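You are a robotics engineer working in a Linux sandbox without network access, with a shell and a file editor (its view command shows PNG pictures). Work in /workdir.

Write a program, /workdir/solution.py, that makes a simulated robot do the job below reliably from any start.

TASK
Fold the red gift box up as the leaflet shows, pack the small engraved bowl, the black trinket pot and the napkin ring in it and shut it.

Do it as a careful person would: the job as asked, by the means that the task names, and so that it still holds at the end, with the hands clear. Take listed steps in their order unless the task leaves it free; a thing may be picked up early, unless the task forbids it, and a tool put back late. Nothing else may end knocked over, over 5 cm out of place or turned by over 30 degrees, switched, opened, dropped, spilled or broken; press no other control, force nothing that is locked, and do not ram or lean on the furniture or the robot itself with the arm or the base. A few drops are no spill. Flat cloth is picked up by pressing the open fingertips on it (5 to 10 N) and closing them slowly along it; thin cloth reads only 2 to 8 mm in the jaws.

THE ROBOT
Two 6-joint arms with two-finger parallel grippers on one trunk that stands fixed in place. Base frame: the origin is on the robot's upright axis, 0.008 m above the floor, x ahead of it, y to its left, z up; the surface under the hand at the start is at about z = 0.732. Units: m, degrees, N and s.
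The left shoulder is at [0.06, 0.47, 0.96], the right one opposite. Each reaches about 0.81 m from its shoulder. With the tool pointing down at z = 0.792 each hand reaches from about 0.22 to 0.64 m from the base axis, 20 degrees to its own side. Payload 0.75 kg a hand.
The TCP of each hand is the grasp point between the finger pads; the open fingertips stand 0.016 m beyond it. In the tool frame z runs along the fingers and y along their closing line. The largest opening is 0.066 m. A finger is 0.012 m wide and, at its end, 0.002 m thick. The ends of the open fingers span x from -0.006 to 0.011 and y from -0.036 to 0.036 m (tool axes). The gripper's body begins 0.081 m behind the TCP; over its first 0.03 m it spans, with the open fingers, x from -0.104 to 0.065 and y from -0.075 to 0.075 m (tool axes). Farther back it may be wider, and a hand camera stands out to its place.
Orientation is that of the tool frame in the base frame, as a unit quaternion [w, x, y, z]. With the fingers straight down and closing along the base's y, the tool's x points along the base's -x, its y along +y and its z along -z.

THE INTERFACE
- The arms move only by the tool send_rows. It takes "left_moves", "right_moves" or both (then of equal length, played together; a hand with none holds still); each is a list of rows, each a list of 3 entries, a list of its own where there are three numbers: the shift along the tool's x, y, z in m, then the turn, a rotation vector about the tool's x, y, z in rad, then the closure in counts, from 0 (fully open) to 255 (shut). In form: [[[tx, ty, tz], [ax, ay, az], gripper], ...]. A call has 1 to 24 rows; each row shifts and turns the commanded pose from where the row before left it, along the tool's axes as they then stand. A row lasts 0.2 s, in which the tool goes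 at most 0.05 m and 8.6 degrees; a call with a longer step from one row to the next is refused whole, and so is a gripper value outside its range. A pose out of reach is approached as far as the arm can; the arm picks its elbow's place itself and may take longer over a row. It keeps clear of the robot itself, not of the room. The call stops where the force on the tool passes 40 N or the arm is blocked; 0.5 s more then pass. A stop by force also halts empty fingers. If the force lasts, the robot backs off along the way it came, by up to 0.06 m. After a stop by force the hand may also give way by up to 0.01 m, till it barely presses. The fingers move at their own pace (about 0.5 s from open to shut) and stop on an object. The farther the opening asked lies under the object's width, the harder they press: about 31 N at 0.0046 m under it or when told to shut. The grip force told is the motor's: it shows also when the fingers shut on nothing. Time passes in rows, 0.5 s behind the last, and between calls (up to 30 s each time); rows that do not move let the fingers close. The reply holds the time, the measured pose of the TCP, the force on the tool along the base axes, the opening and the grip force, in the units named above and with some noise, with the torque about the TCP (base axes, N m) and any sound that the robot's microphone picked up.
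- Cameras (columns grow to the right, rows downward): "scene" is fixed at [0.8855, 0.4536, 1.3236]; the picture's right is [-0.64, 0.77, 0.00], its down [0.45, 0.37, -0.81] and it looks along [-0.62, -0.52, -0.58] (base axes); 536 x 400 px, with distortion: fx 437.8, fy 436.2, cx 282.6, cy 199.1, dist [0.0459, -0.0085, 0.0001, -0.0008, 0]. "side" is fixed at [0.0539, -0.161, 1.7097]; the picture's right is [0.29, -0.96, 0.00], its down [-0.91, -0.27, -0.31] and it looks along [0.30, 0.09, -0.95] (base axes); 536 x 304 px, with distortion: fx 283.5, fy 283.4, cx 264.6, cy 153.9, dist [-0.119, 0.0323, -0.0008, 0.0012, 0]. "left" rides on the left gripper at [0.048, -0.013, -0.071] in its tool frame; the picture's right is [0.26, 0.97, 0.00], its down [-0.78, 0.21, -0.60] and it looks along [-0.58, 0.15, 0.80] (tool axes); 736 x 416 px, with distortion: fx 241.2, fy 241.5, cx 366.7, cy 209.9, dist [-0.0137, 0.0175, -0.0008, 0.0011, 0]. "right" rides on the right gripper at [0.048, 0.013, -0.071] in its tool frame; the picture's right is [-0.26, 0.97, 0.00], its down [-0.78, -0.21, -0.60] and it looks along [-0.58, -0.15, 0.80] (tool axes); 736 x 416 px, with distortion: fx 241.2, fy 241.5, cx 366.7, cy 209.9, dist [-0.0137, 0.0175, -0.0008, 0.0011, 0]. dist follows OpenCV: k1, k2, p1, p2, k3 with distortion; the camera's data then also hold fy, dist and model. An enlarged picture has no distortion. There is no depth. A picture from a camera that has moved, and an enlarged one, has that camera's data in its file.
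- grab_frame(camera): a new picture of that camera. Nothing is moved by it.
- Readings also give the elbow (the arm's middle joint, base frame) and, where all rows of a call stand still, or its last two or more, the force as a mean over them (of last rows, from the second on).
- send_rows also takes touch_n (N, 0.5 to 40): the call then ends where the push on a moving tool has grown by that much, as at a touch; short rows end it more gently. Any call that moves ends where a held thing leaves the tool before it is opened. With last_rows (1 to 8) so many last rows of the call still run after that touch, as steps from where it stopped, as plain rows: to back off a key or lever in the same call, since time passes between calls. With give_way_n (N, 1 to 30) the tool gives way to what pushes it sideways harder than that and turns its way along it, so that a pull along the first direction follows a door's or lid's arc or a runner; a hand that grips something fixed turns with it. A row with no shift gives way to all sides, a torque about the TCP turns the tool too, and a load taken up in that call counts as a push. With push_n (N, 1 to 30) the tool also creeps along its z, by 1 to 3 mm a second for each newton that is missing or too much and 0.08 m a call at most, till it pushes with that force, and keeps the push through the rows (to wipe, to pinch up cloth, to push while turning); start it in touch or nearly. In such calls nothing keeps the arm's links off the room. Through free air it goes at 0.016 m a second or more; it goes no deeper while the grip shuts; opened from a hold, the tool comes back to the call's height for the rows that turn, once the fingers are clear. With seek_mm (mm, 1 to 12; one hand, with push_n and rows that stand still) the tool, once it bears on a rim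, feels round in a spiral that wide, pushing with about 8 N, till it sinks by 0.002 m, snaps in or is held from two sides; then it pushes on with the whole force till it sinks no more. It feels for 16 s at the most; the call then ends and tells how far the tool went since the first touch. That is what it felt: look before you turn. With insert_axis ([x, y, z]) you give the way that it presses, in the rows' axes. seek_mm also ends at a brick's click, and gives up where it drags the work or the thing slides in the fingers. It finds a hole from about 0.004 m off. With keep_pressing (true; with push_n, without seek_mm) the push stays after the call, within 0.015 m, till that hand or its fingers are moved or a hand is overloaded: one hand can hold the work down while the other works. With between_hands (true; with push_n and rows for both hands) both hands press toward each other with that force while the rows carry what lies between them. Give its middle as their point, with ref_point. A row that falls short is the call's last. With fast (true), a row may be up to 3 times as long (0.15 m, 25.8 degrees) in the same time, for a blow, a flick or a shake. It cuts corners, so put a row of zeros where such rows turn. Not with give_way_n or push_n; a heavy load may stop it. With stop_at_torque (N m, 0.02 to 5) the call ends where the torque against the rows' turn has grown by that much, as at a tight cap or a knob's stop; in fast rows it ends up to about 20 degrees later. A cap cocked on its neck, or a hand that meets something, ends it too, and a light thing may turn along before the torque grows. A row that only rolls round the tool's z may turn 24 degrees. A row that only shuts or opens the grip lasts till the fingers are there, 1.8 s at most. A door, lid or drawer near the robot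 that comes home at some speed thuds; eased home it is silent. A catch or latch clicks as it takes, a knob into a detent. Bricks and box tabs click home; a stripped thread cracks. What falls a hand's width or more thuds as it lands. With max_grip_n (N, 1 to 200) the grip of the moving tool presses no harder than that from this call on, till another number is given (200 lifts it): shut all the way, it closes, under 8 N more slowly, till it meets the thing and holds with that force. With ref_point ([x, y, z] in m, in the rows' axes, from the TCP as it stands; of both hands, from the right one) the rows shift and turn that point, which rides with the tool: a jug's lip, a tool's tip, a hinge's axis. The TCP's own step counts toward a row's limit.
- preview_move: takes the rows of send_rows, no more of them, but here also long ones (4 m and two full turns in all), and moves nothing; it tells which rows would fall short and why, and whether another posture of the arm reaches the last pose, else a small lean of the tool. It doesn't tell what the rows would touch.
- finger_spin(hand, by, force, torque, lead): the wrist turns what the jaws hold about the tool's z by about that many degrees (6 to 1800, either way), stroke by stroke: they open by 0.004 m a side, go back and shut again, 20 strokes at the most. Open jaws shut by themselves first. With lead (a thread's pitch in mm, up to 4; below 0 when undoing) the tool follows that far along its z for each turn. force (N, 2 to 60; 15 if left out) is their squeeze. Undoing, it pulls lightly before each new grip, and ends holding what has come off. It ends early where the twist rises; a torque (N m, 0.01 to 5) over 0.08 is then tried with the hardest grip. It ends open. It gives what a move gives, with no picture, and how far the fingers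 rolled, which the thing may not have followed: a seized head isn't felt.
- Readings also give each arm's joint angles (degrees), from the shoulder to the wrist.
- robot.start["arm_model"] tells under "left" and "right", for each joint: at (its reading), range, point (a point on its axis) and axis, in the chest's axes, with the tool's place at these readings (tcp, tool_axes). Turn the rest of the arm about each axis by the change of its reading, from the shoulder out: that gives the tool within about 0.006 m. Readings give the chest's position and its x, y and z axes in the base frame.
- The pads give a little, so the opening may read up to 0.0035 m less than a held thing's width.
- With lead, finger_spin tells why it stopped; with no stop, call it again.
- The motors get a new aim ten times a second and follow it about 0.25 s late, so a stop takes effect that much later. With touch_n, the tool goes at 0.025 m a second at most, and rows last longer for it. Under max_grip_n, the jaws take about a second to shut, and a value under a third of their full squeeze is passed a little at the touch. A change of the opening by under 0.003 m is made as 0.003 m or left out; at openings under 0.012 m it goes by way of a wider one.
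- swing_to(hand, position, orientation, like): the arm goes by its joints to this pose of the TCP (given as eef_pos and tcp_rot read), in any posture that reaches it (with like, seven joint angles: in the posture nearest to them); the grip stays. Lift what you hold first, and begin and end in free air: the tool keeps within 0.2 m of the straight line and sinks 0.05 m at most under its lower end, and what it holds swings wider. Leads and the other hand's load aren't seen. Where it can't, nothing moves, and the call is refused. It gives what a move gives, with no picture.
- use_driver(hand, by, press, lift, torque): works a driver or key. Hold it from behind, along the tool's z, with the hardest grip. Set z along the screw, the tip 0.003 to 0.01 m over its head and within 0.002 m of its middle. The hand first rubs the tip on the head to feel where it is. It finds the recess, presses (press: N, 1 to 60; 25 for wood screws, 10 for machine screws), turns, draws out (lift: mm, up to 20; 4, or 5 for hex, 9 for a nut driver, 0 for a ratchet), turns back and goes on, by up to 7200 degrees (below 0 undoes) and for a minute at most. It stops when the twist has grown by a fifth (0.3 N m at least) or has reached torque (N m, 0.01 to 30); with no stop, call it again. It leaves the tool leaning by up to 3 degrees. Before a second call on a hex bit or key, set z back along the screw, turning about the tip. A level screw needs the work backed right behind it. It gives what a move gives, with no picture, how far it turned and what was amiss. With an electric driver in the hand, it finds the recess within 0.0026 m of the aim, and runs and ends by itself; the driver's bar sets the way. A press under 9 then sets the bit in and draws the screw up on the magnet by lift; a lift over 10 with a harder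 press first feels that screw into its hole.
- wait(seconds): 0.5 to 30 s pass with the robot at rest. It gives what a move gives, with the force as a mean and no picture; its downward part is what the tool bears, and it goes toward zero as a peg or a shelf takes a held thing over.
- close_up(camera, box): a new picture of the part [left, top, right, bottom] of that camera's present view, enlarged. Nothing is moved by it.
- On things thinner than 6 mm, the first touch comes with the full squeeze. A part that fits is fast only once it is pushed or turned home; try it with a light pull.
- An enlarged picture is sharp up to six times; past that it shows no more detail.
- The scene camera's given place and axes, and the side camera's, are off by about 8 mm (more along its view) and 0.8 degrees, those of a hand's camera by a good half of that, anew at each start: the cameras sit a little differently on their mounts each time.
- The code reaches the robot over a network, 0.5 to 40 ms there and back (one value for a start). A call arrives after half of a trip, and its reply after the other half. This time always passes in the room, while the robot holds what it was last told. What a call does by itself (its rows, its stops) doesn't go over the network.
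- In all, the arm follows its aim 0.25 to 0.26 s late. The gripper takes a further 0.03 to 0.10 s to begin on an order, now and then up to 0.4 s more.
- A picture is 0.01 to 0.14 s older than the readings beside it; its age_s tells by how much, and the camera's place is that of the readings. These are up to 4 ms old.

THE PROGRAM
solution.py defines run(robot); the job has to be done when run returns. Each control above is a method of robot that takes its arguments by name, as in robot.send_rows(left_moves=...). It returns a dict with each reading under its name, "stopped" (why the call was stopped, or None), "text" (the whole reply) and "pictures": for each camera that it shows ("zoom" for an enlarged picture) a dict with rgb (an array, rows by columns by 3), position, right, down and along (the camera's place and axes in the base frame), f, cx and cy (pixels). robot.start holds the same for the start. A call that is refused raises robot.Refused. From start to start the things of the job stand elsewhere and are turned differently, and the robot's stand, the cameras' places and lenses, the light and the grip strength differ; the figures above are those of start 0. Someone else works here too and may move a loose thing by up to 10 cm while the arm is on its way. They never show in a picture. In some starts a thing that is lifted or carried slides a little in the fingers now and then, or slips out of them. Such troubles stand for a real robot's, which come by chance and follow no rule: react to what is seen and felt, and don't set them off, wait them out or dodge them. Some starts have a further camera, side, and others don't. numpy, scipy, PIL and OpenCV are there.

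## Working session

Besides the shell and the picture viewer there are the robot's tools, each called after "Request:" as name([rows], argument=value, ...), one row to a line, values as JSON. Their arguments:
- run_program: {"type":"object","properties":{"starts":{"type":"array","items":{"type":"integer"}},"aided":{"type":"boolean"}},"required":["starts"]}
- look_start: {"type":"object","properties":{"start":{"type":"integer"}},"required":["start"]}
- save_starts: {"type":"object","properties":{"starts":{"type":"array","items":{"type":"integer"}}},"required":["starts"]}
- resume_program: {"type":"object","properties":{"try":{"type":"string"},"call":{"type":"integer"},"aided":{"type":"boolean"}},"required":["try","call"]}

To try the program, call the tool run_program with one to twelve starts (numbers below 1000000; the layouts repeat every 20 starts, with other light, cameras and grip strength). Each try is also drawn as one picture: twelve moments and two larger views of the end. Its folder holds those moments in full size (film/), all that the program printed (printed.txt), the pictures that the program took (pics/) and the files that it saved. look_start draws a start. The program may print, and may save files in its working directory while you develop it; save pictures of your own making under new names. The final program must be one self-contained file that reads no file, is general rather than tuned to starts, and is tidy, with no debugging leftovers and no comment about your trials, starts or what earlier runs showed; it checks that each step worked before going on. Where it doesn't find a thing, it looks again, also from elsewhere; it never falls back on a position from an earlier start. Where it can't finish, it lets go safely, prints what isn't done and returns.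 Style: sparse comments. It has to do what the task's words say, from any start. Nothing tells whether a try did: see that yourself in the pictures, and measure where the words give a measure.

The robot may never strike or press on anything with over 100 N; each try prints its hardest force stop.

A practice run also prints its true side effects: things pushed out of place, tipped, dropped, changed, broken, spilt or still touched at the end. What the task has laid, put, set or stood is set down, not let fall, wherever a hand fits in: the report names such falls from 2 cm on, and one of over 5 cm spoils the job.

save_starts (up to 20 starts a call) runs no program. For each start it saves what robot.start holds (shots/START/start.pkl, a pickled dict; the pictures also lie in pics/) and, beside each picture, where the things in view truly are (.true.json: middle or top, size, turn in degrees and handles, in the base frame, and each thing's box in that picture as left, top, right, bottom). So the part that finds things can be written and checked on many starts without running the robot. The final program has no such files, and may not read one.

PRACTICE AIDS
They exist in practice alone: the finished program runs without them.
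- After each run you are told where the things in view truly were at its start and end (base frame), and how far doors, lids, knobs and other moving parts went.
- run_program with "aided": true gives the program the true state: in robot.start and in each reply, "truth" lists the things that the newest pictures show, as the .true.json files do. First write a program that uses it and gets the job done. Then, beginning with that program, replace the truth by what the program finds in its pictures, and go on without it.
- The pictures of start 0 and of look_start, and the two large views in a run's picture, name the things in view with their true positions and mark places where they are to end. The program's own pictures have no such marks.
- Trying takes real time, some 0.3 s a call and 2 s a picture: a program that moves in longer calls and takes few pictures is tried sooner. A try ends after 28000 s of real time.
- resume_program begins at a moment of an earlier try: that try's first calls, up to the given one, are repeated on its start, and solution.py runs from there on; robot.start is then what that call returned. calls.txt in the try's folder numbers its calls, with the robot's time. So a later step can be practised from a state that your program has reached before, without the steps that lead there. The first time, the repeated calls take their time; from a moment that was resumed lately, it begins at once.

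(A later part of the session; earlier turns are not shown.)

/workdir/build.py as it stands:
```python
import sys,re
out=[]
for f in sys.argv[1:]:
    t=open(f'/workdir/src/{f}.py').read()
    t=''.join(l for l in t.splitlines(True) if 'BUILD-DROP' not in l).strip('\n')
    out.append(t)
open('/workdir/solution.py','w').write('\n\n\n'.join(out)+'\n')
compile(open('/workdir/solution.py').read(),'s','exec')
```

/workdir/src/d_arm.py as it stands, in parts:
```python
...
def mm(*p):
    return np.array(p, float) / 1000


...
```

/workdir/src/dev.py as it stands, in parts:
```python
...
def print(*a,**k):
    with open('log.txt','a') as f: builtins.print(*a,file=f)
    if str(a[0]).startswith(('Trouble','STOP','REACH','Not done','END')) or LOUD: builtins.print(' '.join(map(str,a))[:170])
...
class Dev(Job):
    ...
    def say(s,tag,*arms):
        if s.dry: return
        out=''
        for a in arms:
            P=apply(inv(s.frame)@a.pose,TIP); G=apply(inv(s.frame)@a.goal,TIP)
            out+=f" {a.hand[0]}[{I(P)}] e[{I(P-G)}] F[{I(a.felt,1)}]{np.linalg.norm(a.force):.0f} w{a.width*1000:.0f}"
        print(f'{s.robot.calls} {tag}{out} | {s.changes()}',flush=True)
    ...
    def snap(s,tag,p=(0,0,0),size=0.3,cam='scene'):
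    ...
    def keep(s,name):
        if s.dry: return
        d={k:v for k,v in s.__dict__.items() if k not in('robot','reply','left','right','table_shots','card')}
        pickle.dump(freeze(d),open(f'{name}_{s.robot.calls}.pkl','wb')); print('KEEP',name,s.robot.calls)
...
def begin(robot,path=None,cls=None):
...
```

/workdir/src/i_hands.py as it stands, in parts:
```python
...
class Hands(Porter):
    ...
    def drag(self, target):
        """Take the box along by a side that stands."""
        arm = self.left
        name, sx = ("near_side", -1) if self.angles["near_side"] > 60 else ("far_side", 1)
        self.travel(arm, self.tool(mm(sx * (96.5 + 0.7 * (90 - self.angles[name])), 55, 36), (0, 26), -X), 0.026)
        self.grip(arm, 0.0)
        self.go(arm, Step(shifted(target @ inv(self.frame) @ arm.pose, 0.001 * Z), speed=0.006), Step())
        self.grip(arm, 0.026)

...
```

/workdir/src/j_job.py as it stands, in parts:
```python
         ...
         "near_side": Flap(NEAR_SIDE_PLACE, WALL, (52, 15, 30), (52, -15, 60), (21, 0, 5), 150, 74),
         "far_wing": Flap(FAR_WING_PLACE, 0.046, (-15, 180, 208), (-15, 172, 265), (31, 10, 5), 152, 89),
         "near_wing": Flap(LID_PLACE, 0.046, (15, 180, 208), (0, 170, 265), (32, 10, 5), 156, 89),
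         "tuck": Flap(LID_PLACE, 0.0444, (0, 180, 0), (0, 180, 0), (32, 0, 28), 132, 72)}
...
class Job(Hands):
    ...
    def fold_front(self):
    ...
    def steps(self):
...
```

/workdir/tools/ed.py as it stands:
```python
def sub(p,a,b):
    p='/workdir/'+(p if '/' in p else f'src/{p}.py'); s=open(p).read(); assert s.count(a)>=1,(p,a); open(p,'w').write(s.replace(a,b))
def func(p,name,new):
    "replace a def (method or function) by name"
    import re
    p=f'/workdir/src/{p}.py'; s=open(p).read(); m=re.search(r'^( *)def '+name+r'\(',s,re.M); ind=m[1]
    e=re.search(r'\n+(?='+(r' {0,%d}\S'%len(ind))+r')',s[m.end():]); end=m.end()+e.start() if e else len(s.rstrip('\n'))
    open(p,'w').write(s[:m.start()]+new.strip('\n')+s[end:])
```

```bash
cd /workdir && PYTHONPATH=tools python3 - <<'E'
from ed import *
sub('j_job','(-15, 180, 208)','(-18, 181, 208)')
sub('j_job','(15, 180, 208)','(18, 181, 208)')
sub('i_hands','''        name, sx = ("near_side", -1) if self.angles["near_side"] > 60 else ("far_side", 1)''','''        name, sx, lean = ("near_side", -1, 15) if self.angles["near_side"] > 60 else ("far_side", 1, 27)''')
sub('i_hands','55, 36), (0, 26), -X), 0.026)','55, 36), (0, lean), -X), 0.026)')
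E
./b '[4]' | grep -v 'fing=.$' | cut -c1-160 | grep -v 'hands=2[2-5]$' | grep -v 'view'; rm -f log.txt
```

```text
4 the far lid wing hold  : rbody=14
4 the far lid wing lift_flap  : rbody=14 hands=17
4 the far lid wing hold_and_see  : rbody=14
4 the near lid wing hold  : rbody=13
4 the near lid wing lift_flap  : rbody=13 hands=18
4 the near lid wing hold_and_see  : rbody=13
4 the back wall raise_lid  : lbody=14
4 packing put  : rbody=14
4 shutting the lid raise_lid  : lbody=10
4 rows 4308
```

Request:
run_program(starts=[202,204,207,212], aided=true)

```text
start 202: the program ran to its end; ended at 811 s after 414 calls; force stops 1, the hardest at 46 N; side effects: none; picture: runs/082_start202/film.png
truly, at the start (base frame, m): red gift box middle [0.28, 0.073, 0.733], turned 25.0 degrees; small engraved bowl middle [0.276, -0.232, 0.744], turned -70.0 degrees; red gift box inside top [0.28, 0.074, 0.735], turned 25.0 degrees; black trinket pot middle [0.346, -0.168, 0.744], turned -177.0 degrees; napkin ring middle [0.534, -0.166, 0.744], turned -121.0 degrees; red gift box inner wall middle [0.354, -0.083, 0.733], turned to -0.0 degrees (shut 90.0, open 0.0); red gift box wall top middle [0.342, -0.056, 0.733], turned to -0.0 degrees (shut 90.0, open 0.0); red gift box back wall middle [0.232, 0.175, 0.733], turned to -0.0 degrees (shut 90.0, open 0.0); red gift box front wall middle [0.329, -0.029, 0.733], turned to -0.0 degrees (shut 90.0, open 0.0); red gift box right side middle [0.391, 0.126, 0.733], turned to 0.0 degrees (shut 90.0, open 0.0); red gift box left side middle [0.169, 0.02, 0.733], turned to 0.0 degrees (shut 90.0, open 0.0); red gift box right back ear middle [0.343, 0.227, 0.733], turned to 0.0 degrees (shut 90.0, open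 0.0); red gift box left back ear middle [0.121, 0.122, 0.733], turned to 0.0 degrees (shut 90.0, open 0.0); red gift box right front ear middle [0.44, 0.024, 0.733], turned to -0.0 degrees (shut 90.0, open 0.0); red gift box left front ear middle [0.218, -0.082, 0.733], turned to -0.0 degrees (shut 90.0, open 0.0); red gift box lid middle [0.185, 0.273, 0.733], turned to -0.0 degrees (shut 90.0, open 0.0)
truly, at the end (base frame, m): red gift box middle [0.366, 0.03, 0.733], turned 2.0 degrees; small engraved bowl middle [0.325, -0.37, 0.744], turned -75.0 degrees; red gift box inside top [0.366, 0.032, 0.735], turned 2.0 degrees; black trinket pot middle [0.426, -0.372, 0.744], turned -177.0 degrees; napkin ring middle [0.533, -0.373, 0.744], turned -122.0 degrees; red gift box lid flap middle [0.354, 0.355, 0.733], turned to 0.0 degrees (shut 90.0, open 0.0); red gift box left lid wing middle [0.245, 0.251, 0.733], turned to 0.1 degrees (shut 90.0, open 0.0); red gift box lid middle [0.357, 0.252, 0.733], turned to 0.0 degrees (shut 90.0, open 0.0); red gift box right lid wing middle [0.47, 0.259, 0.733], turned to 0.1 degrees (shut 90.0, open 0.0); red gift box left back ear middle [0.293, 0.114, 0.762], turned to 84.2 degrees (shut 90.0, open 0.0); red gift box back wall middle [0.361, 0.144, 0.733], turned to -0.0 degrees (shut 90.0, open 0.0); red gift box inner wall middle [0.37, -0.084, 0.804], turned to 55.4 degrees (shut 90.0, open 0.0); red gift box wall top middle [0.37, -0.091, 0.777], turned to 4.7 degrees (shut 90.0, open 0.0); red gift box right back ear middle [0.434, 0.118, 0.764], turned to 86.5 degrees (shut 90.0, open 0.0); red gift box front wall middle [0.369, -0.073, 0.754], turned to 50.9 degrees (shut 90.0, open 0.0); red gift box left front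 ear middle [0.299, -0.057, 0.762], turned to 85.8 degrees (shut 90.0, open 0.0)
truly, parts that move: red gift box inner wall turns from 90 (shut) to 0 (open) degrees: -0 at the start, -0.2 to 102.1 on the way, 55.4 at the end; red gift box wall top turns from 90 (shut) to 0 (open) degrees: -0 at the start, -0.1 to 15.9 on the way, 4.7 at the end; red gift box back wall turns from 90 (shut) to 0 (open) degrees: -0 at the start, -0.2 to 0.2 on the way, -0 at the end; red gift box front wall turns from 90 (shut) to 0 (open) degrees: -0 at the start, -0 to 90.8 on the way, 50.9 at the end; red gift box right side turns from 90 (shut) to 0 (open) degrees: 0 at the start, 0 to 146 on the way, 81.1 at the end; red gift box left side turns from 90 (shut) to 0 (open) degrees: 0 at the start, 0 to 146.8 on the way, 85.5 at the end; red gift box right back ear turns from 90 (shut) to 0 (open) degrees: 0 at the start, -27 to 147.7 on the way, 86.5 at the end; red gift box left back ear turns from 90 (shut) to 0 (open) degrees: 0 at the start, -27.9 to 145.7 on the way, 84.2 at the end
STOP stopped in row 1 (right hand): the force on the tool passed its limit at 46 N (the readings are from after the
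Trouble: the front wall's tabs didn't click
Trouble: the box isn't where it was
Trouble: the box isn't where it was
Trouble: the box isn't where it was
Trouble: the box isn't where it was
Not done 7 the front wall
END F=51 T=5

start 204: the program ran to its end; ended at 878 s after 444 calls; force stops 0; side effects: none; picture: runs/082_start204/film.png
truly, at the start (base frame, m): red gift box middle [0.415, 0.158, 0.745], turned 16.0 degrees; small engraved bowl middle [0.299, -0.177, 0.756], turned -69.0 degrees; red gift box inside top [0.414, 0.16, 0.746], turned 16.0 degrees; black trinket pot middle [0.413, -0.122, 0.754], turned -136.0 degrees; napkin ring middle [0.62, -0.077, 0.755], turned -170.0 degrees; red gift box back wall middle [0.384, 0.267, 0.745], turned to -0.0 degrees (shut 90.0, open 0.0); red gift box right back ear middle [0.502, 0.3, 0.745], turned to 0.0 degrees (shut 90.0, open 0.0); red gift box right side middle [0.533, 0.192, 0.745], turned to 0.0 degrees (shut 90.0, open 0.0); red gift box left back ear middle [0.265, 0.232, 0.745], turned to 0.0 degrees (shut 90.0, open 0.0); red gift box left side middle [0.296, 0.124, 0.745], turned to 0.0 degrees (shut 90.0, open 0.0); red gift box lid middle [0.354, 0.371, 0.745], turned to 0.0 degrees (shut 90.0, open 0.0); red gift box front wall middle [0.446, 0.049, 0.745], turned to -0.0 degrees (shut 90.0, open 0.0); red gift box left front ear middle [0.327, 0.016, 0.745], turned to -0.0 degrees (shut 90.0, open 0.0); red gift box right lid wing middle [0.461, 0.405, 0.745], turned to 0.0 degrees (shut 90.0, open 0.0); red gift box left lid wing middle [0.245, 0.343, 0.745], turned to 0.0 degrees (shut 90.0, open 0.0); red gift box wall top middle [0.454, 0.02, 0.745], turned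 to -0.0 degrees (shut 90.0, open 0.0)
truly, at the end (base frame, m): red gift box middle [0.368, -0.006, 0.745], turned -1.0 degrees; small engraved bowl middle [0.326, -0.381, 0.756], turned -64.0 degrees; red gift box inside top [0.368, -0.004, 0.746], turned -1.0 degrees; black trinket pot middle [0.469, -0.373, 0.754], turned -135.0 degrees; napkin ring middle [0.383, -0.472, 0.755], turned 69.0 degrees; red gift box lid flap middle [0.374, 0.319, 0.745], turned to 0.1 degrees (shut 90.0, open 0.0); red gift box left lid wing middle [0.259, 0.221, 0.745], turned to 0.2 degrees (shut 90.0, open 0.0); red gift box lid middle [0.372, 0.215, 0.745], turned to -0.0 degrees (shut 90.0, open 0.0); red gift box wall top middle [0.365, -0.126, 0.79], turned to 37.2 degrees (shut 90.0, open 0.0); red gift box inner wall middle [0.366, -0.101, 0.801], turned to 73.9 degrees (shut 90.0, open 0.0); red gift box right lid wing middle [0.485, 0.216, 0.745], turned to 0.1 degrees (shut 90.0, open 0.0); red gift box front wall middle [0.366, -0.109, 0.766], turned to 51.2 degrees (shut 90.0, open 0.0); red gift box left front ear middle [0.298, -0.09, 0.773], turned to 86.2 degrees (shut 90.0, open 0.0); red gift box left back ear middle [0.301, 0.081, 0.773], turned to 85.8 degrees (shut 90.0, open 0.0); red gift box back wall middle [0.37, 0.107, 0.745], turned to -0.0 degrees (shut 90.0, open 0.0); red gift box right front ear middle [0.435, -0.091, 0.774], turned to 88.6 degrees (shut 90.0, open 0.0)
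truly, parts that move: red gift box back wall turns from 90 (shut) to 0 (open) degrees: -0 at the start, -0.5 to 1 on the way, -0 at the end; red gift box right back ear turns from 90 (shut) to 0 (open) degrees: 0 at the start, -23.3 to 149 on the way, 70.4 at the end; red gift box right side turns from 90 (shut) to 0 (open) degrees: 0 at the start, 0 to 144.7 on the way, 85.7 at the end; red gift box left back ear turns from 90 (shut) to 0 (open) degrees: 0 at the start, -33.2 to 146.5 on the way, 85.8 at the end; red gift box left side turns from 90 (shut) to 0 (open) degrees: 0 at the start, 0 to 148.1 on the way, 87.6 at the end; red gift box lid turns from 90 (shut) to 0 (open) degrees: 0 at the start, 0 to 0.2 on the way, -0 at the end; red gift box front wall turns from 90 (shut) to 0 (open) degrees: -0 at the start, -0 to 90.6 on the way, 51.2 at the end; red gift box left front ear turns from 90 (shut) to 0 (open) degrees: -0 at the start, -33.3 to 147 on the way, 86.2 at the end
Trouble: a thing isn't where it was
Trouble: the front wall's tabs didn't click
Trouble: the box isn't where it was
Trouble: the box isn't where it was
Trouble: the box isn't where it was
Trouble: the box isn't where it was
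Not done 7 the front wall
END F=51 T=37

start 207: the program ran to its end; ended at 697 s after 415 calls; force stops 0; side effects: none; picture: runs/082_start207/film.png
truly, at the start (base frame, m): red gift box middle [0.428, 0.134, 0.751], turned 0.0 degrees; small engraved bowl middle [0.379, -0.136, 0.761], turned -74.0 degrees; red gift box inside top [0.428, 0.136, 0.752], turned 0.0 degrees; black trinket pot middle [0.472, -0.155, 0.761], turned -124.0 degrees; napkin ring middle [0.607, -0.096, 0.761], turned -65.0 degrees; red gift box inner wall middle [0.429, -0.038, 0.751], turned to -0.0 degrees (shut 90.0, open 0.0); red gift box left front ear middle [0.306, 0.021, 0.751], turned to -0.0 degrees (shut 90.0, open 0.0); red gift box wall top middle [0.429, -0.009, 0.751], turned to -0.0 degrees (shut 90.0, open 0.0); red gift box left side middle [0.305, 0.133, 0.751], turned to 0.0 degrees (shut 90.0, open 0.0); red gift box left back ear middle [0.304, 0.246, 0.751], turned to 0.0 degrees (shut 90.0, open 0.0); red gift box front wall middle [0.429, 0.021, 0.751], turned to -0.0 degrees (shut 90.0, open 0.0); red gift box back wall middle [0.427, 0.247, 0.751], turned to -0.0 degrees (shut 90.0, open 0.0); red gift box left lid wing middle [0.314, 0.358, 0.751], turned to 0.0 degrees (shut 90.0, open 0.0); red gift box right front ear middle [0.552, 0.023, 0.751], turned to -0.0 degrees (shut 90.0, open 0.0); red gift box lid middle [0.426, 0.355, 0.751], turned to 0.0 degrees (shut 90.0, open 0.0); red gift box right side middle [0.551, 0.135, 0.751], turned to 0.0 degrees (shut 90.0, open 0.0)
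truly, at the end (base frame, m): red gift box middle [0.408, -0.031, 0.751], turned 0.0 degrees; small engraved bowl middle [0.375, -0.375, 0.761], turned -76.0 degrees; red gift box inside top [0.408, -0.029, 0.752], turned 0.0 degrees; black trinket pot middle [0.471, -0.371, 0.761], turned -124.0 degrees; napkin ring middle [0.386, -0.472, 0.761], turned -50.0 degrees; red gift box lid flap middle [0.406, 0.294, 0.751], turned to 0.1 degrees (shut 90.0, open 0.0); red gift box left lid wing middle [0.294, 0.193, 0.751], turned to 0.1 degrees (shut 90.0, open 0.0); red gift box inner wall middle [0.409, -0.204, 0.751], turned to 0.0 degrees (shut 90.0, open 0.0); red gift box lid middle [0.407, 0.19, 0.751], turned to 0.0 degrees (shut 90.0, open 0.0); red gift box wall top middle [0.409, -0.174, 0.751], turned to 0.0 degrees (shut 90.0, open 0.0); red gift box left front ear middle [0.286, -0.144, 0.751], turned to 0.0 degrees (shut 90.0, open 0.0); red gift box front wall middle [0.409, -0.144, 0.751], turned to -0.0 degrees (shut 90.0, open 0.0); red gift box right lid wing middle [0.519, 0.194, 0.751], turned to 0.2 degrees (shut 90.0, open 0.0); red gift box left back ear middle [0.284, 0.081, 0.751], turned to 0.0 degrees (shut 90.0, open 0.0); red gift box right front ear middle [0.512, -0.143, 0.777], turned to -9.6 degrees (shut 90.0, open 0.0); red gift box back wall middle [0.407, 0.082, 0.751], turned to -0.0 degrees (shut 90.0, open 0.0)
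truly, parts that move: red gift box inner wall turns from 90 (shut) to 0 (open) degrees: -0 at the start, -0 to -0 on the way, 0 at the end; red gift box left front ear turns from 90 (shut) to 0 (open) degrees: -0 at the start, -0 to 0.2 on the way, 0 at the end; red gift box wall top turns from 90 (shut) to 0 (open) degrees: -0 at the start, -0 to 0.1 on the way, 0 at the end; red gift box left side turns from 90 (shut) to 0 (open) degrees: 0 at the start, 0 to 0.1 on the way, 0 at the end; red gift box left back ear turns from 90 (shut) to 0 (open) degrees: 0 at the start, 0 to 0.1 on the way, 0 at the end; red gift box front wall turns from 90 (shut) to 0 (open) degrees: -0 at the start, -0.1 to 0.1 on the way, -0 at the end; red gift box back wall turns from 90 (shut) to 0 (open) degrees: -0 at the start, -0.4 to -0 on the way, -0 at the end; red gift box left lid wing turns from 90 (shut) to 0 (open) degrees: 0 at the start, 0 to 0.1 on the way, 0.1 at the end
Trouble: the box can't be brought into place
Trouble: the box can't be brought into place
Trouble: the box can't be brought into place
Trouble: the box can't be brought into place
Trouble: the box can't be brought into place
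Not done 4 the near side
END

start 212: the program ran to its end; ended at 868 s after 427 calls; force stops 2, the hardest at 40 N; side effects: none; picture: runs/082_start212/film.png
truly, at the start (base frame, m): red gift box middle [0.377, -0.009, 0.747], turned 2.0 degrees; small engraved bowl middle [0.304, -0.256, 0.758], turned -94.0 degrees; red gift box inside top [0.377, -0.007, 0.749], turned 2.0 degrees; black trinket pot middle [0.556, -0.155, 0.758], turned 83.0 degrees; napkin ring middle [0.416, -0.265, 0.757], turned -2.0 degrees; red gift box inner wall middle [0.383, -0.181, 0.747], turned to -0.0 degrees (shut 90.0, open 0.0); red gift box wall top middle [0.382, -0.152, 0.747], turned to -0.0 degrees (shut 90.0, open 0.0); red gift box left side middle [0.254, -0.013, 0.747], turned to 0.0 degrees (shut 90.0, open 0.0); red gift box left back ear middle [0.25, 0.1, 0.747], turned to 0.0 degrees (shut 90.0, open 0.0); red gift box back wall middle [0.373, 0.105, 0.747], turned to -0.0 degrees (shut 90.0, open 0.0); red gift box front wall middle [0.381, -0.122, 0.747], turned to -0.0 degrees (shut 90.0, open 0.0); red gift box right front ear middle [0.504, -0.117, 0.747], turned to -0.0 degrees (shut 90.0, open 0.0); red gift box left front ear middle [0.258, -0.125, 0.747], turned to -0.0 degrees (shut 90.0, open 0.0); red gift box left lid wing middle [0.257, 0.212, 0.747], turned to 0.0 degrees (shut 90.0, open 0.0); red gift box lid middle [0.369, 0.213, 0.747], turned to 0.0 degrees (shut 90.0, open 0.0); red gift box right side middle [0.5, -0.004, 0.747], turned to 0.0 degrees (shut 90.0, open 0.0)
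truly, at the end (base frame, m): red gift box middle [0.374, -0.003, 0.747], turned -3.0 degrees; small engraved bowl middle [0.509, -0.376, 0.758], turned -94.0 degrees; red gift box inside top [0.374, -0.002, 0.749], turned -3.0 degrees; black trinket pot middle [0.334, -0.416, 0.758], turned 83.0 degrees; napkin ring middle [0.416, -0.374, 0.757], turned -2.0 degrees; red gift box lid flap middle [0.389, 0.321, 0.747], turned to 0.0 degrees (shut 90.0, open 0.0); red gift box left lid wing middle [0.272, 0.226, 0.747], turned to 0.5 degrees (shut 90.0, open 0.0); red gift box lid middle [0.384, 0.218, 0.747], turned to -0.0 degrees (shut 90.0, open 0.0); red gift box inner wall middle [0.369, -0.11, 0.814], turned to 72.5 degrees (shut 90.0, open 0.0); red gift box wall top middle [0.368, -0.125, 0.791], turned to 7.0 degrees (shut 90.0, open 0.0); red gift box right lid wing middle [0.497, 0.216, 0.747], turned to 0.1 degrees (shut 90.0, open 0.0); red gift box left back ear middle [0.309, 0.085, 0.776], turned to 85.3 degrees (shut 90.0, open 0.0); red gift box front wall middle [0.369, -0.107, 0.768], turned to 51.1 degrees (shut 90.0, open 0.0); red gift box left front ear middle [0.301, -0.086, 0.776], turned to 85.7 degrees (shut 90.0, open 0.0); red gift box back wall middle [0.379, 0.11, 0.747], turned to 0.0 degrees (shut 90.0, open 0.0); leaflet middle [0.618, 0.286, 0.878], turned -70.0 degrees
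truly, parts that move: red gift box inner wall turns from 90 (shut) to 0 (open) degrees: -0 at the start, -0 to 121.4 on the way, 72.5 at the end; red gift box wall top turns from 90 (shut) to 0 (open) degrees: -0 at the start, -0 to 15.6 on the way, 7 at the end; red gift box left side turns from 90 (shut) to 0 (open) degrees: 0 at the start, 0 to 145.5 on the way, 86 at the end; red gift box left back ear turns from 90 (shut) to 0 (open) degrees: 0 at the start, -25.6 to 146.1 on the way, 85.3 at the end; red gift box back wall turns from 90 (shut) to 0 (open) degrees: -0 at the start, -0.2 to 9.3 on the way, 0 at the end; red gift box front wall turns from 90 (shut) to 0 (open) degrees: -0 at the start, -0 to 90.8 on the way, 51.1 at the end; red gift box right front ear turns from 90 (shut) to 0 (open) degrees: -0 at the start, -27.9 to 152.2 on the way, 89.5 at the end; red gift box left front ear turns from 90 (shut) to 0 (open) degrees: -0 at the start, -25.6 to 146 on the way, 85.7 at the end
STOP stopped in row 2 (right hand): the held thing left the tool; the commanded pose is now the measured one
REACH clock: 635.2
left_eef_pos: [0.2764, -0.0531, 0.7694]
left_tcp_rot: [0.075, -0.595, 0.79, -0.127]
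left_force: [1.9, -0.5, 3.9]
left_wrist_torque: [-0.17, 0.06, -0.02
Trouble: a pose was out of reach
STOP stopped in row 22 (right hand): the force on the tool passed its limit at 40 N (the readings are from after th
Trouble: stopped in row 22 (right hand): the force on the tool passed its limit at 40 N (the readings are from after the stop); the commanded pose is now the measured one
STOP stopped in row 24 (right hand): the force on the tool passed its limit at 40 N (the readings are from after th
Trouble: stopped in row 24 (right hand): the force on the tool passed its limit at 40 N (the readings are from after the stop); the commanded pose is now the measured one
Trouble: the box isn't where it was
Trouble: the box isn't where it was
Not done 7 the front wall
END F=51 T=7
```

```bash
cd /workdir && for s in 202 204 212; do echo "#### $s"; sed -n '/== 3/,$p' runs/082_start$s/log.txt | grep -v KEEP | cut -c1-150; done; echo '### 207';  sed -n '/== 3/,$p' runs/082_start207/log.txt | grep -v KEEP | cut -c1-130 | head -20
```

```text
#### 202
== 3 the far side
128 see 0.85 351,56,732y2  | 
133 see 0.95 349,59,732y2  | 
144 see 0.96 347,59,732y3 fS9 | box=342,53,733y3 fS=10
150 see 0.96 347,58,732y3  | 
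157 see 0.93 347,58,732y3 fS86 | box=341,53,733y4 fBE=-12 fFE=-12 fS=86
== 4 the near side
162 see 0.90 348,56,732y3  | 
170 see 0.85 404,-33,732y4  | box=397,-33,733y5
175 see 0.95 403,-29,732y4  | 
189 see 0.95 401,-31,732y4 nS14 | box=396,-35,733y5 nS=17
195 see 0.95 401,-30,732y4  | 
202 see 0.94 401,-32,732y4 nS87 | box=396,-36,733y5 nBE=-13 nFE=-13 nS=86
== 5 the back ears
207 see 0.85 402,-35,732y4  | 
215 see 0.91 365,-3,732y0  | box=358,-5,733y0
219 see 0.92 364,-1,732y-0 nBE-19 fBE-12 | 
229 see 0.74 364,-1,732y-0 nS85 fS85 nBE85 fBE87 | fBE=86 fS=79 nBE=84 nS=79
== 6 the front ears
234 see 0.86 364,-3,732y0 fS85 | 
238 see 0.82 366,-4,732y-0 fS84 nFE-19 fFE-20 | 
248 see 0.86 366,-4,732y-0 fS84 nFE86 fFE90 | fFE=90 fS=74 nFE=86 nS=83
== 7 the front wall
253 see 0.87 364,-2,732y0 fS84 | box=357,-5,733y0
257 see 0.89 366,-3,732y-0 fS84 | box=358,-5,733y0 fBE=87
267 see 0.87 365,-3,732y-2 T3 fS86 | box=356,-5,733y-1 fS=77 nS=87
283 see 0.87 366,-2,732y-1 T23 fS86 | I=20 T=2 box=358,-3,733y-1 fS=76
STOP stopped in row 1 (right hand): the force on the tool passed its limit at 46 N (the readings are from after the
Trouble: the front wall's tabs didn't click
330 see 0.22 366,-2,732y-1 T23 fS86 | F=51 I=55 T=5 box=366,30,733y2 fBE=86 fS=81 nS=86
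Trouble: the box isn't where it was
345 see 0.67 374,35,732y2 T23 | 
349 see 0.74 372,34,732y2 T23 | 
357 see 0.24 365,-5,732y0 T23 | 
Trouble: the box isn't where it was
372 see 0.66 373,35,732y1 T23 | 
376 see 0.73 372,34,732y2 T23 | 
384 see 0.23 365,-5,732y0 T23 | 
Trouble: the box isn't where it was
399 see 0.67 373,36,732y1 T23 | 
403 see 0.73 372,34,732y2 T23 | 
411 see 0.24 365,-5,732y0 T23 | 
Trouble: the box isn't where it was
Not done 7 the front wall
END F=51 T=5
#### 204
== 3 the far side
151 see 0.96 357,64,743y2  | 
156 see 0.92 356,65,743y2  | 
168 see 0.89 354,66,743y3 fS12 | box=346,60,745y3 fS=12
174 see 0.94 354,66,743y3  | 
181 see 0.92 354,65,743y4 fS85 | box=346,60,745y4 fBE=-9 fFE=-9 fS=85
== 4 the near side
186 see 0.96 354,64,743y4  | 
194 see 0.94 405,-31,743y0  | box=395,-35,745y0
199 see 0.95 405,-29,743y0  | 
214 see 0.94 404,-31,743y1 nS13 | box=395,-36,745y1 nS=15
220 see 0.95 404,-31,743y1  | box=395,-37,745y1
227 see 0.95 405,-32,743y1 nS87 nFE-11 | nBE=-15 nFE=-15 nS=87
== 5 the back ears
232 see 0.94 404,-34,743y1  | 
240 see 0.96 367,-4,743y-0  | box=358,-8,745y0
244 see 0.94 368,-3,743y-0 nBE-21 fBE-20 | 
254 see 0.87 368,-5,743y-0 fS85 nBE86 fBE87 | fBE=88 fS=77 nBE=86 nS=82
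== 6 the front ears
259 see 0.86 367,-5,743y-0 fS84 | 
263 see 0.79 368,-5,743y-1 fS84 nFE-18 fFE-15 | 
273 see 0.87 369,-5,743y-1 fS82 nFE86 fFE90 | fFE=90 fS=72 nFE=86 nS=84
== 7 the front wall
278 see 0.91 367,-5,743y-0 fS82 | 
282 see 0.88 368,-6,743y-0 fS81 | box=358,-9,745y0
292 see 0.89 367,-6,743y-1 T2 fS86 | box=357,-9,745y-1 fS=78 nS=88
308 see 0.89 369,-5,743y-0 T24 fS85 | F=1 I=24 box=359,-8,745y0
Trouble: the front wall's tabs didn't click
357 see 0.58 373,5,743y2 T24 | F=52 I=74 T=37 box=363,2,745y1 fBE=87 fFE=88 fS=86
361 see 0.18 373,5,743y2 T24 | box=368,1,745y1
Trouble: the box isn't where it was
377 see 0.68 377,6,743y1 T24 | box=368,2,745y1
381 see 0.57 378,6,743y1 T24 | 
389 see 0.56 365,-4,743y0 T24 | box=355,-8,745y0
393 see 0.18 365,-4,743y0 T24 fS87 fBE88 | B=1 box=359,-8,746y0t1 fBE=81 fFE=89 fS=92
Trouble: the box isn't where it was
409 see 0.63 369,-3,743y-0 T24 fBE87 | B=0 F=51 box=359,-8,745y0 fBE=76 fS=86
413 see 0.54 369,-4,743y-0 T24 fBE87 | 
417 see 0.18 369,-4,743y-0 T24 fS88 fBE87 | box=364,-8,745y0 fBE=73 fS=92
Trouble: the box isn't where it was
433 see 0.65 371,-1,743y-1 T24 fBE86 | box=362,-5,745y0 fBE=72 fS=86
437 see 0.54 372,-2,743y-0 T24 fBE86 | 
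441 see 0.18 372,-2,743y-0 T24 fS87 fBE86 | box=368,-7,745y-1 fBE=70 fS=92
Trouble: the box isn't where it was
Not done 7 the front wall
END F=51 T=37
#### 212
== 3 the far side
118 see 0.95 350,55,747y1  | 
123 see 0.95 349,55,747y1  | 
135 see 0.95 347,57,747y2 fS14 | box=350,51,747y2 fS=15
141 see 0.95 346,56,747y2  | box=350,50,747y2
148 see 0.94 347,56,747y2 fS86 | fBE=-13 fFE=-13 fS=86
== 4 the near side
153 see 0.96 347,55,747y2  | 
161 see 0.96 404,-31,747y6  | box=405,-36,747y6
166 see 0.95 403,-30,747y6  | box=405,-35,747y6
180 see 0.94 400,-31,747y6 nS9 | box=403,-37,747y6 nS=10
186 see 0.95 400,-31,747y6  | 
193 see 0.94 401,-32,747y6 nS85 | box=403,-38,747y6 nBE=-11 nFE=-11 nS=86
== 5 the back ears
198 see 0.97 401,-33,747y6  | 
206 see 0.95 358,-5,747y-0  | box=359,-10,747y0
210 see 0.94 358,-4,747y-0 nBE-13 fBE-19 | 
220 see 0.78 358,-4,747y-0 nS84 fS86 nBE87 fBE85 | fBE=85 fS=79 nBE=86 nS=78
== 6 the front ears
225 see 0.87 357,-6,747y-0 fS86 | 
229 see 0.81 358,-6,747y-0 fS86 nFE-17 fFE-13 | 
239 see 0.87 359,-6,747y-1 fS86 nFE86 fFE89 | fFE=90 fS=75 nFE=86 nS=81
== 7 the front wall
244 see 0.90 357,-6,747y-0 fS84 | 
248 see 0.87 357,-6,747y-0 fS84 | 
258 see 0.87 355,-6,747y-2 T3 fS87 | box=356,-10,747y-2 fS=78 nS=86
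274 see 0.86 357,-4,747y-0 T19 fS86 | I=19 T=2 box=358,-8,747y0 fBE=86 fFE=89
STOP stopped in row 2 (right hand): the held thing left the tool; the commanded pose is now the measured one
REACH clock: 635.2
left_eef_pos: [0.2764, -0.0531, 0.7694]
left_tcp_rot: [0.075, -0.595, 0.79, -0.127]
left_force: [1.9, -0.5, 3.9]
left_wrist_torque: [-0.17, 0.06, -0.02]
left_width: 0.0
left_grip_force: 25.7
left_joint angles: [72.0, 49.4, 0.0, 70.6, -16.8, 50.1, 
Trouble: a pose was out of reach
327 see 0.63 347,-19,747y-0 T19 nS84 | F=52 I=73 T=7 box=349,-24,747y-1 fBE=87 fS=87 nBE=85 nS=78
335 see 0.73 363,-5,747y0 T19 | F=51 I=72 box=365,-10,747y0 nS=86
339 see 0.46 369,-6,747y-0 T19 | box=370,-10,747y0
349 see 0.72 366,-4,747y-1 T123 | F=40 box=369,-9,747y-1
STOP stopped in row 22 (right hand): the force on the tool passed its limit at 40 N (the readings are from after th
Trouble: stopped in row 22 (right hand): the force on the tool passed its limit at 40 N (the readings are from after the stop); the commanded pose is 
366 see 0.54 368,-4,747y-0 T123 | F=46 I=73 box=370,-9,747y-1 fFE=90
370 see 0.49 360,10,747y-1 T124 | B=9 I=72 box=372,-8,761y-1t9 fBE=84 fS=92
380 see 0.44 361,-3,747y-3 T108 fS87 fBE88 | B=6 F=42 I=73 box=369,-8,756y-2t6 fBE=81 fS=91
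STOP stopped in row 24 (right hand): the force on the tool passed its limit at 40 N (the readings are from after th
Trouble: stopped in row 24 (right hand): the force on the tool passed its limit at 40 N (the readings are from after the stop); the commanded pose is 
396 see 0.57 368,-2,747y-2 T105 fBE88 | B=0 F=52 box=371,-6,747y-2 fBE=76 fS=87
400 see 0.09 368,-2,747y-2 T105 fS86 fBE88 | box=374,-7,748y-2 fBE=71 fS=92
Trouble: the box isn't where it was
416 see 0.69 369,0,747y-2 T107 fBE88 | F=51 I=72 box=372,-5,747y-2 fBE=70 fS=87
420 see 0.61 370,-1,747y-2 T105 fBE88 | 
424 see 0.09 370,-1,747y-2 T105 fS87 fBE88 | box=376,-6,747y-3 fS=92
Trouble: the box isn't where it was
Not done 7 the front wall
END F=51 T=7
### 207
== 3 the far side
129 see 0.96 347,61,750y0  | 
134 see 0.95 346,61,750y0  | 
146 see 0.94 345,60,750y1 fS14 | box=343,59,751y1 fS=13
152 see 0.95 344,60,750y1  | box=343,58,751y1
159 see 0.94 344,59,750y1 fS85 | box=342,57,751y2 fBE=-10 fFE=-10 fS=85
== 4 the near side
164 see 0.97 344,58,750y1  | 
172 see 0.94 407,-31,750y-0  | box=404,-31,751y0
180 see 0.95 408,-29,750y0  | box=406,-29,751y0
188 see 0.94 409,-30,750y-0  | box=406,-30,751y0
196 see 0.95 408,-30,750y-0  | 
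204 see 0.94 408,-29,750y-0  | box=405,-29,751y0
Trouble: the box can't be brought into place
215 see 0.95 408,-31,750y-0  | box=405,-31,751y0
223 see 0.93 409,-32,750y1  | box=407,-32,751y1
231 see 0.95 409,-30,750y0  | box=407,-30,751y1
239 see 0.94 407,-31,750y-0  | box=405,-31,751y0
247 see 0.96 409,-29,750y0  | box=407,-29,751y0
255 see 0.94 408,-31,750y-0  | box=406,-31,751y0
```

```bash
cd /workdir; ls runs/082_start2*/07_*
```

```text
runs/082_start202/07_249.pkl
runs/082_start204/07_274.pkl
runs/082_start212/07_240.pkl
```

```bash
cd /workdir
cat runs/080_start207/log.txt | cut -c1-140 | head -40; sed -n 283,330p runs/082_start202/calls.txt | cut -c1-110 | head -20; ls runs/082_start202 | head -5; ls runs/082_start202/film
```

```text
290 rocked r[47,-83,16] e[0,-4,0] F[1,3,-3]10 w8 | F=90 I=120 T=60 bowl=377,-374,761 box=400,7,751y0 fBE=87 fFE=90 fS=88 nBE=85 nFE=90 nS=88
SOUND heard: click, click
297 rest l[-63,-77,56] e[-2,4,-2] F[-2,2,-14]29 w0 r[47,-78,19] e[0,0,2] F[0,0,0]11 w9 | I=100 T=80 box=400,11,752y0t1 fS=89 nS=89
302 rest l[-64,-76,55] e[-2,5,-3] F[-1,1,-19]32 w0 r[47,-78,18] e[0,1,1] F[0,-1,1]10 w9 | I=91 T=89 box=400,12,751y0
304 done | I=90 box=398,14,751y-1
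308 up | 
283 550.9 s grab_frame
284 556.5 s send_rows
285 557.8 s send_rows
286 563.3 s send_rows
287 568.7 s send_rows
288 574.6 s send_rows
289 575.9 s send_rows
290 577.9 s send_rows
291 583.2 s send_rows
292 584.2 s send_rows
293 585.5 s send_rows
294 588.7 s send_rows
295 590.4 s send_rows
296 591.3 s send_rows
297 592.0 s send_rows
298 592.7 s send_rows
299 593.6 s send_rows
300 594.5 s send_rows
301 600.0 s wait
302 600.9 s send_rows
00_0.pkl
01_28.pkl
02_71.pkl
03_124.pkl
04_158.pkl
00_0s.png
01_23s.png
02_71s.png
03_97s.png
04_141s.png
05_180s.png
06_256s.png
07_325s.png
08_462s.png
09_575s.png
10_756s.png
11_811s.png
```

```bash
cd /workdir && cat > src/x_front.py <<'E'
from dev import *  # BUILD-DROP
class Fr(Dev):
    fine=False; watch=False
    def braced(s,arm,steps):
        if not s.fine: return super().braced(arm,steps)
        super().braced(arm,steps[:4])
        for i,st in list(enumerate(steps))[4:]:
            super().braced(arm,[st])
            if i in s.snaps: s.snap(i,mm(0,-70,40),0.26)
            s.say(f'r{i}',arm)
    snaps=(6,9,11,13)
    def roll_front(s):
        s.keep('r'); s.fine=True
        try: super().roll_front()
        finally: s.fine=False; s.watch=True
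    def grip(s,arm,*a):
        super().grip(arm,*a)
        if s.watch: s.say(f'grip{a}',arm)
    def rest(s,t):
        super().rest(t)
        if s.watch: s.say('rest',s.left,s.right)
    def seat_tabs(s,*a):
        s.snap('rocked',mm(0,-70,40),0.26); s.say('rocked',s.right); s.keep('s')
        try: super().seat_tabs(*a)
        finally: s.snap('seated',mm(0,-70,40),0.26)
E
cat > src/x.py <<'E'
from x_front import *  # BUILD-DROP
def run(robot):
    s=begin(robot,'082_start202/07',Fr)
    try: s.fold_front()
    except Failed as e: print('Trouble',e)
E
cat bb; python3 build.py a_geom b_model c_vision d_arm e_track f_find g_eyes h_items i_hands j_job dev x_front x
```

```text
#!/bin/sh
cd /workdir && python3 build.py a_geom b_model c_vision d_arm e_track f_find g_eyes h_items i_hands j_job dev x
```

Request:
resume_program(try="082_start202", call=249, aided=true)

```text
start 202: the program ran to its end; ended at 579 s after 50 calls; force stops 1, the hardest at 40 N; side effects: bx box is still touched; bx box inner is still touched; bx box right back ear is still touched; picture: runs/083_start202/film.png
truly, at the start (base frame, m): red gift box middle [0.28, 0.073, 0.733], turned 25.0 degrees; small engraved bowl middle [0.276, -0.232, 0.744], turned -70.0 degrees; red gift box inside top [0.28, 0.074, 0.735], turned 25.0 degrees; black trinket pot middle [0.346, -0.168, 0.744], turned -177.0 degrees; napkin ring middle [0.534, -0.166, 0.744], turned -121.0 degrees; red gift box inner wall middle [0.354, -0.083, 0.733], turned to -0.0 degrees (shut 90.0, open 0.0); red gift box wall top middle [0.342, -0.056, 0.733], turned to -0.0 degrees (shut 90.0, open 0.0); red gift box back wall middle [0.232, 0.175, 0.733], turned to -0.0 degrees (shut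 90.0, open 0.0); red gift box front wall middle [0.329, -0.029, 0.733], turned to -0.0 degrees (shut 90.0, open 0.0); red gift box right side middle [0.391, 0.126, 0.733], turned to 0.0 degrees (shut 90.0, open 0.0); red gift box left side middle [0.169, 0.02, 0.733], turned to 0.0 degrees (shut 90.0, open 0.0); red gift box right back ear middle [0.343, 0.227, 0.733], turned to 0.0 degrees (shut 90.0, open 0.0); red gift box left back ear middle [0.121, 0.122, 0.733], turned to 0.0 degrees (shut 90.0, open 0.0); red gift box right front ear middle [0.44, 0.024, 0.733], turned to -0.0 degrees (shut 90.0, open 0.0); red gift box left front ear middle [0.218, -0.082, 0.733], turned to -0.0 degrees (shut 90.0, open 0.0); red gift box lid middle [0.185, 0.273, 0.733], turned to -0.0 degrees (shut 90.0, open 0.0)
truly, at the end (base frame, m): red gift box middle [0.358, -0.003, 0.733], turned 0.0 degrees; small engraved bowl middle [0.325, -0.37, 0.744], turned -75.0 degrees; red gift box inside top [0.358, -0.001, 0.735], turned 0.0 degrees; black trinket pot middle [0.426, -0.372, 0.744], turned -177.0 degrees; napkin ring middle [0.533, -0.373, 0.744], turned -122.0 degrees; red gift box right front ear middle [0.432, -0.078, 0.765], turned to 107.2 degrees (shut 90.0, open 0.0); red gift box right back ear middle [0.432, 0.082, 0.765], turned to 87.3 degrees (shut 90.0, open 0.0); red gift box back wall middle [0.359, 0.111, 0.733], turned to 0.0 degrees (shut 90.0, open 0.0); red gift box inner wall middle [0.358, -0.056, 0.793], turned to 55.3 degrees (shut 90.0, open 0.0); red gift box wall top middle [0.358, -0.084, 0.789], turned to 29.2 degrees (shut 90.0, open 0.0); red gift box front wall middle [0.358, -0.088, 0.76], turned to 93.4 degrees (shut 90.0, open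 0.0); red gift box right side middle [0.46, -0.003, 0.759], turned to 78.8 degrees (shut 90.0, open 0.0); red gift box left back ear middle [0.287, 0.084, 0.764], turned to 84.5 degrees (shut 90.0, open 0.0); red gift box left side middle [0.257, -0.002, 0.76], turned to 80.2 degrees (shut 90.0, open 0.0); red gift box left front ear middle [0.284, -0.074, 0.764], turned to 112.6 degrees (shut 90.0, open 0.0); red gift box lid middle [0.36, 0.219, 0.733], turned to -0.0 degrees (shut 90.0, open 0.0)
truly, parts that move: red gift box inner wall turns from 90 (shut) to 0 (open) degrees: -0 at the start, -0.2 to 57.9 on the way, 55.3 at the end; red gift box wall top turns from 90 (shut) to 0 (open) degrees: -0 at the start, -0.1 to 42.9 on the way, 29.2 at the end; red gift box back wall turns from 90 (shut) to 0 (open) degrees: -0 at the start, -0.2 to 0.2 on the way, 0 at the end; red gift box front wall turns from 90 (shut) to 0 (open) degrees: -0 at the start, -0 to 93.7 on the way, 93.4 at the end; red gift box right side turns from 90 (shut) to 0 (open) degrees: 0 at the start, 0 to 146 on the way, 78.8 at the end; red gift box left side turns from 90 (shut) to 0 (open) degrees: 0 at the start, 0 to 146.8 on the way, 80.2 at the end; red gift box right back ear turns from 90 (shut) to 0 (open) degrees: 0 at the start, -27 to 147.7 on the way, 87.3 at the end; red gift box left back ear turns from 90 (shut) to 0 (open) degrees: 0 at the start, -27.9 to 145.7 on the way, 84.5 at the end
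STOP stopped in row 2 (right hand): the force on the tool passed its limit at 40 N (the readings are from after the
Trouble stopped in row 2 (right hand): the force on the tool passed its limit at 40 N (the readings are from after the stop); the commanded pose is now the measured one
```

```bash
cd /workdir && cut -c1-150 runs/083_start202/log.txt; cat tools/mont.py; python3 tools/mont.py 083
```

```text
253 see 0.86 364,-2,732y0 fS85 | bowl=325,-370,744 box=357,-5,733y0 fBE=86 fFE=90 fS=74 nBE=84 nFE=86 nS=83 pot=426,-372,744 ring=533,-373,744
257 see 0.89 366,-4,732y-0 fS84 | box=358,-5,733y0
267 see 0.85 365,-3,732y-2 T2 fS86 | box=356,-5,733y-1 fBE=87 fS=77 nS=87
283 see 0.88 366,-2,732y-1 T24 fS86 | I=3 T=16 box=358,-3,733y0 fS=76
KEEP r 283
288 r4 r[55,-98,94] e[2,3,1] F[0,3,-4]8 w0 | F=62 I=13 T=36
289 r5 r[56,-72,93] e[3,2,0] F[1,4,-7]9 w0 | F=78 I=12 T=35 nFE=88 nS=86
291 r6 r[57,-77,80] e[4,3,4] F[1,3,-5]5 w0 | F=82 I=11 T=33 nFE=89
292 r7 r[57,-76,73] e[5,4,4] F[0,6,-9]12 w24 | F=91 I=14 T=30 fFE=96 fS=77 nFE=95
293 r8 r[57,-74,66] e[5,4,5] F[1,6,-18]14 w39 | I=19 T=42 fFE=102 nFE=108
295 r9 r[57,-71,58] e[6,3,9] F[3,8,-27]23 w44 | F=94 I=43 T=32 fFE=106 nFE=117 nS=80
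296 r10 r[57,-69,57] e[7,4,20] F[3,7,-27]34 w40 | I=53 T=28 fS=78 nFE=115
298 r11 r[57,-66,56] e[7,8,28] F[5,7,-32]38 w33 | I=58 T=27 fFE=107 nFE=114
STOP stopped in row 2 (right hand): the force on the tool passed its limit at 40 N (the readings are from after the
Trouble stopped in row 2 (right hand): the force on the tool passed its limit at 40 N (the readings are from after the stop); the commanded pose is no
import sys,glob,cv2,numpy as np
d=sorted(glob.glob('/workdir/runs/*'))[-1] if len(sys.argv)<2 or sys.argv[1]=='-' else glob.glob('/workdir/runs/'+sys.argv[1]+'*')[0]
fs=sorted(glob.glob(d+'/s[0-9]*.jpg'))
if len(sys.argv)>2 and sys.argv[2]!='-': fs=[fs[i] for i in eval('np.r_['+sys.argv[2]+']') if i<len(fs)]
cols=int(sys.argv[3]) if len(sys.argv)>3 else 3
W=int(sys.argv[4]) if len(sys.argv)>4 else 480
H=max(int(W*cv2.imread(f).shape[0]/cv2.imread(f).shape[1]) for f in fs); ims=[]
for f in fs:
    im=cv2.imread(f); k=min(W/im.shape[1],H/im.shape[0]); im=cv2.resize(im,None,fx=k,fy=k,interpolation=cv2.INTER_AREA)[:H,:W]
    ims.append(cv2.copyMakeBorder(im,0,H-im.shape[0],0,W-im.shape[1],0))
ims+=[ims[0]*0]*(-len(ims)%cols)
cv2.imwrite('/tmp/a.png',np.vstack([np.hstack(ims[i:i+cols]) for i in range(0,len(ims),cols)])); print(d,len(fs))
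/workdir/runs/083_start202 3
```

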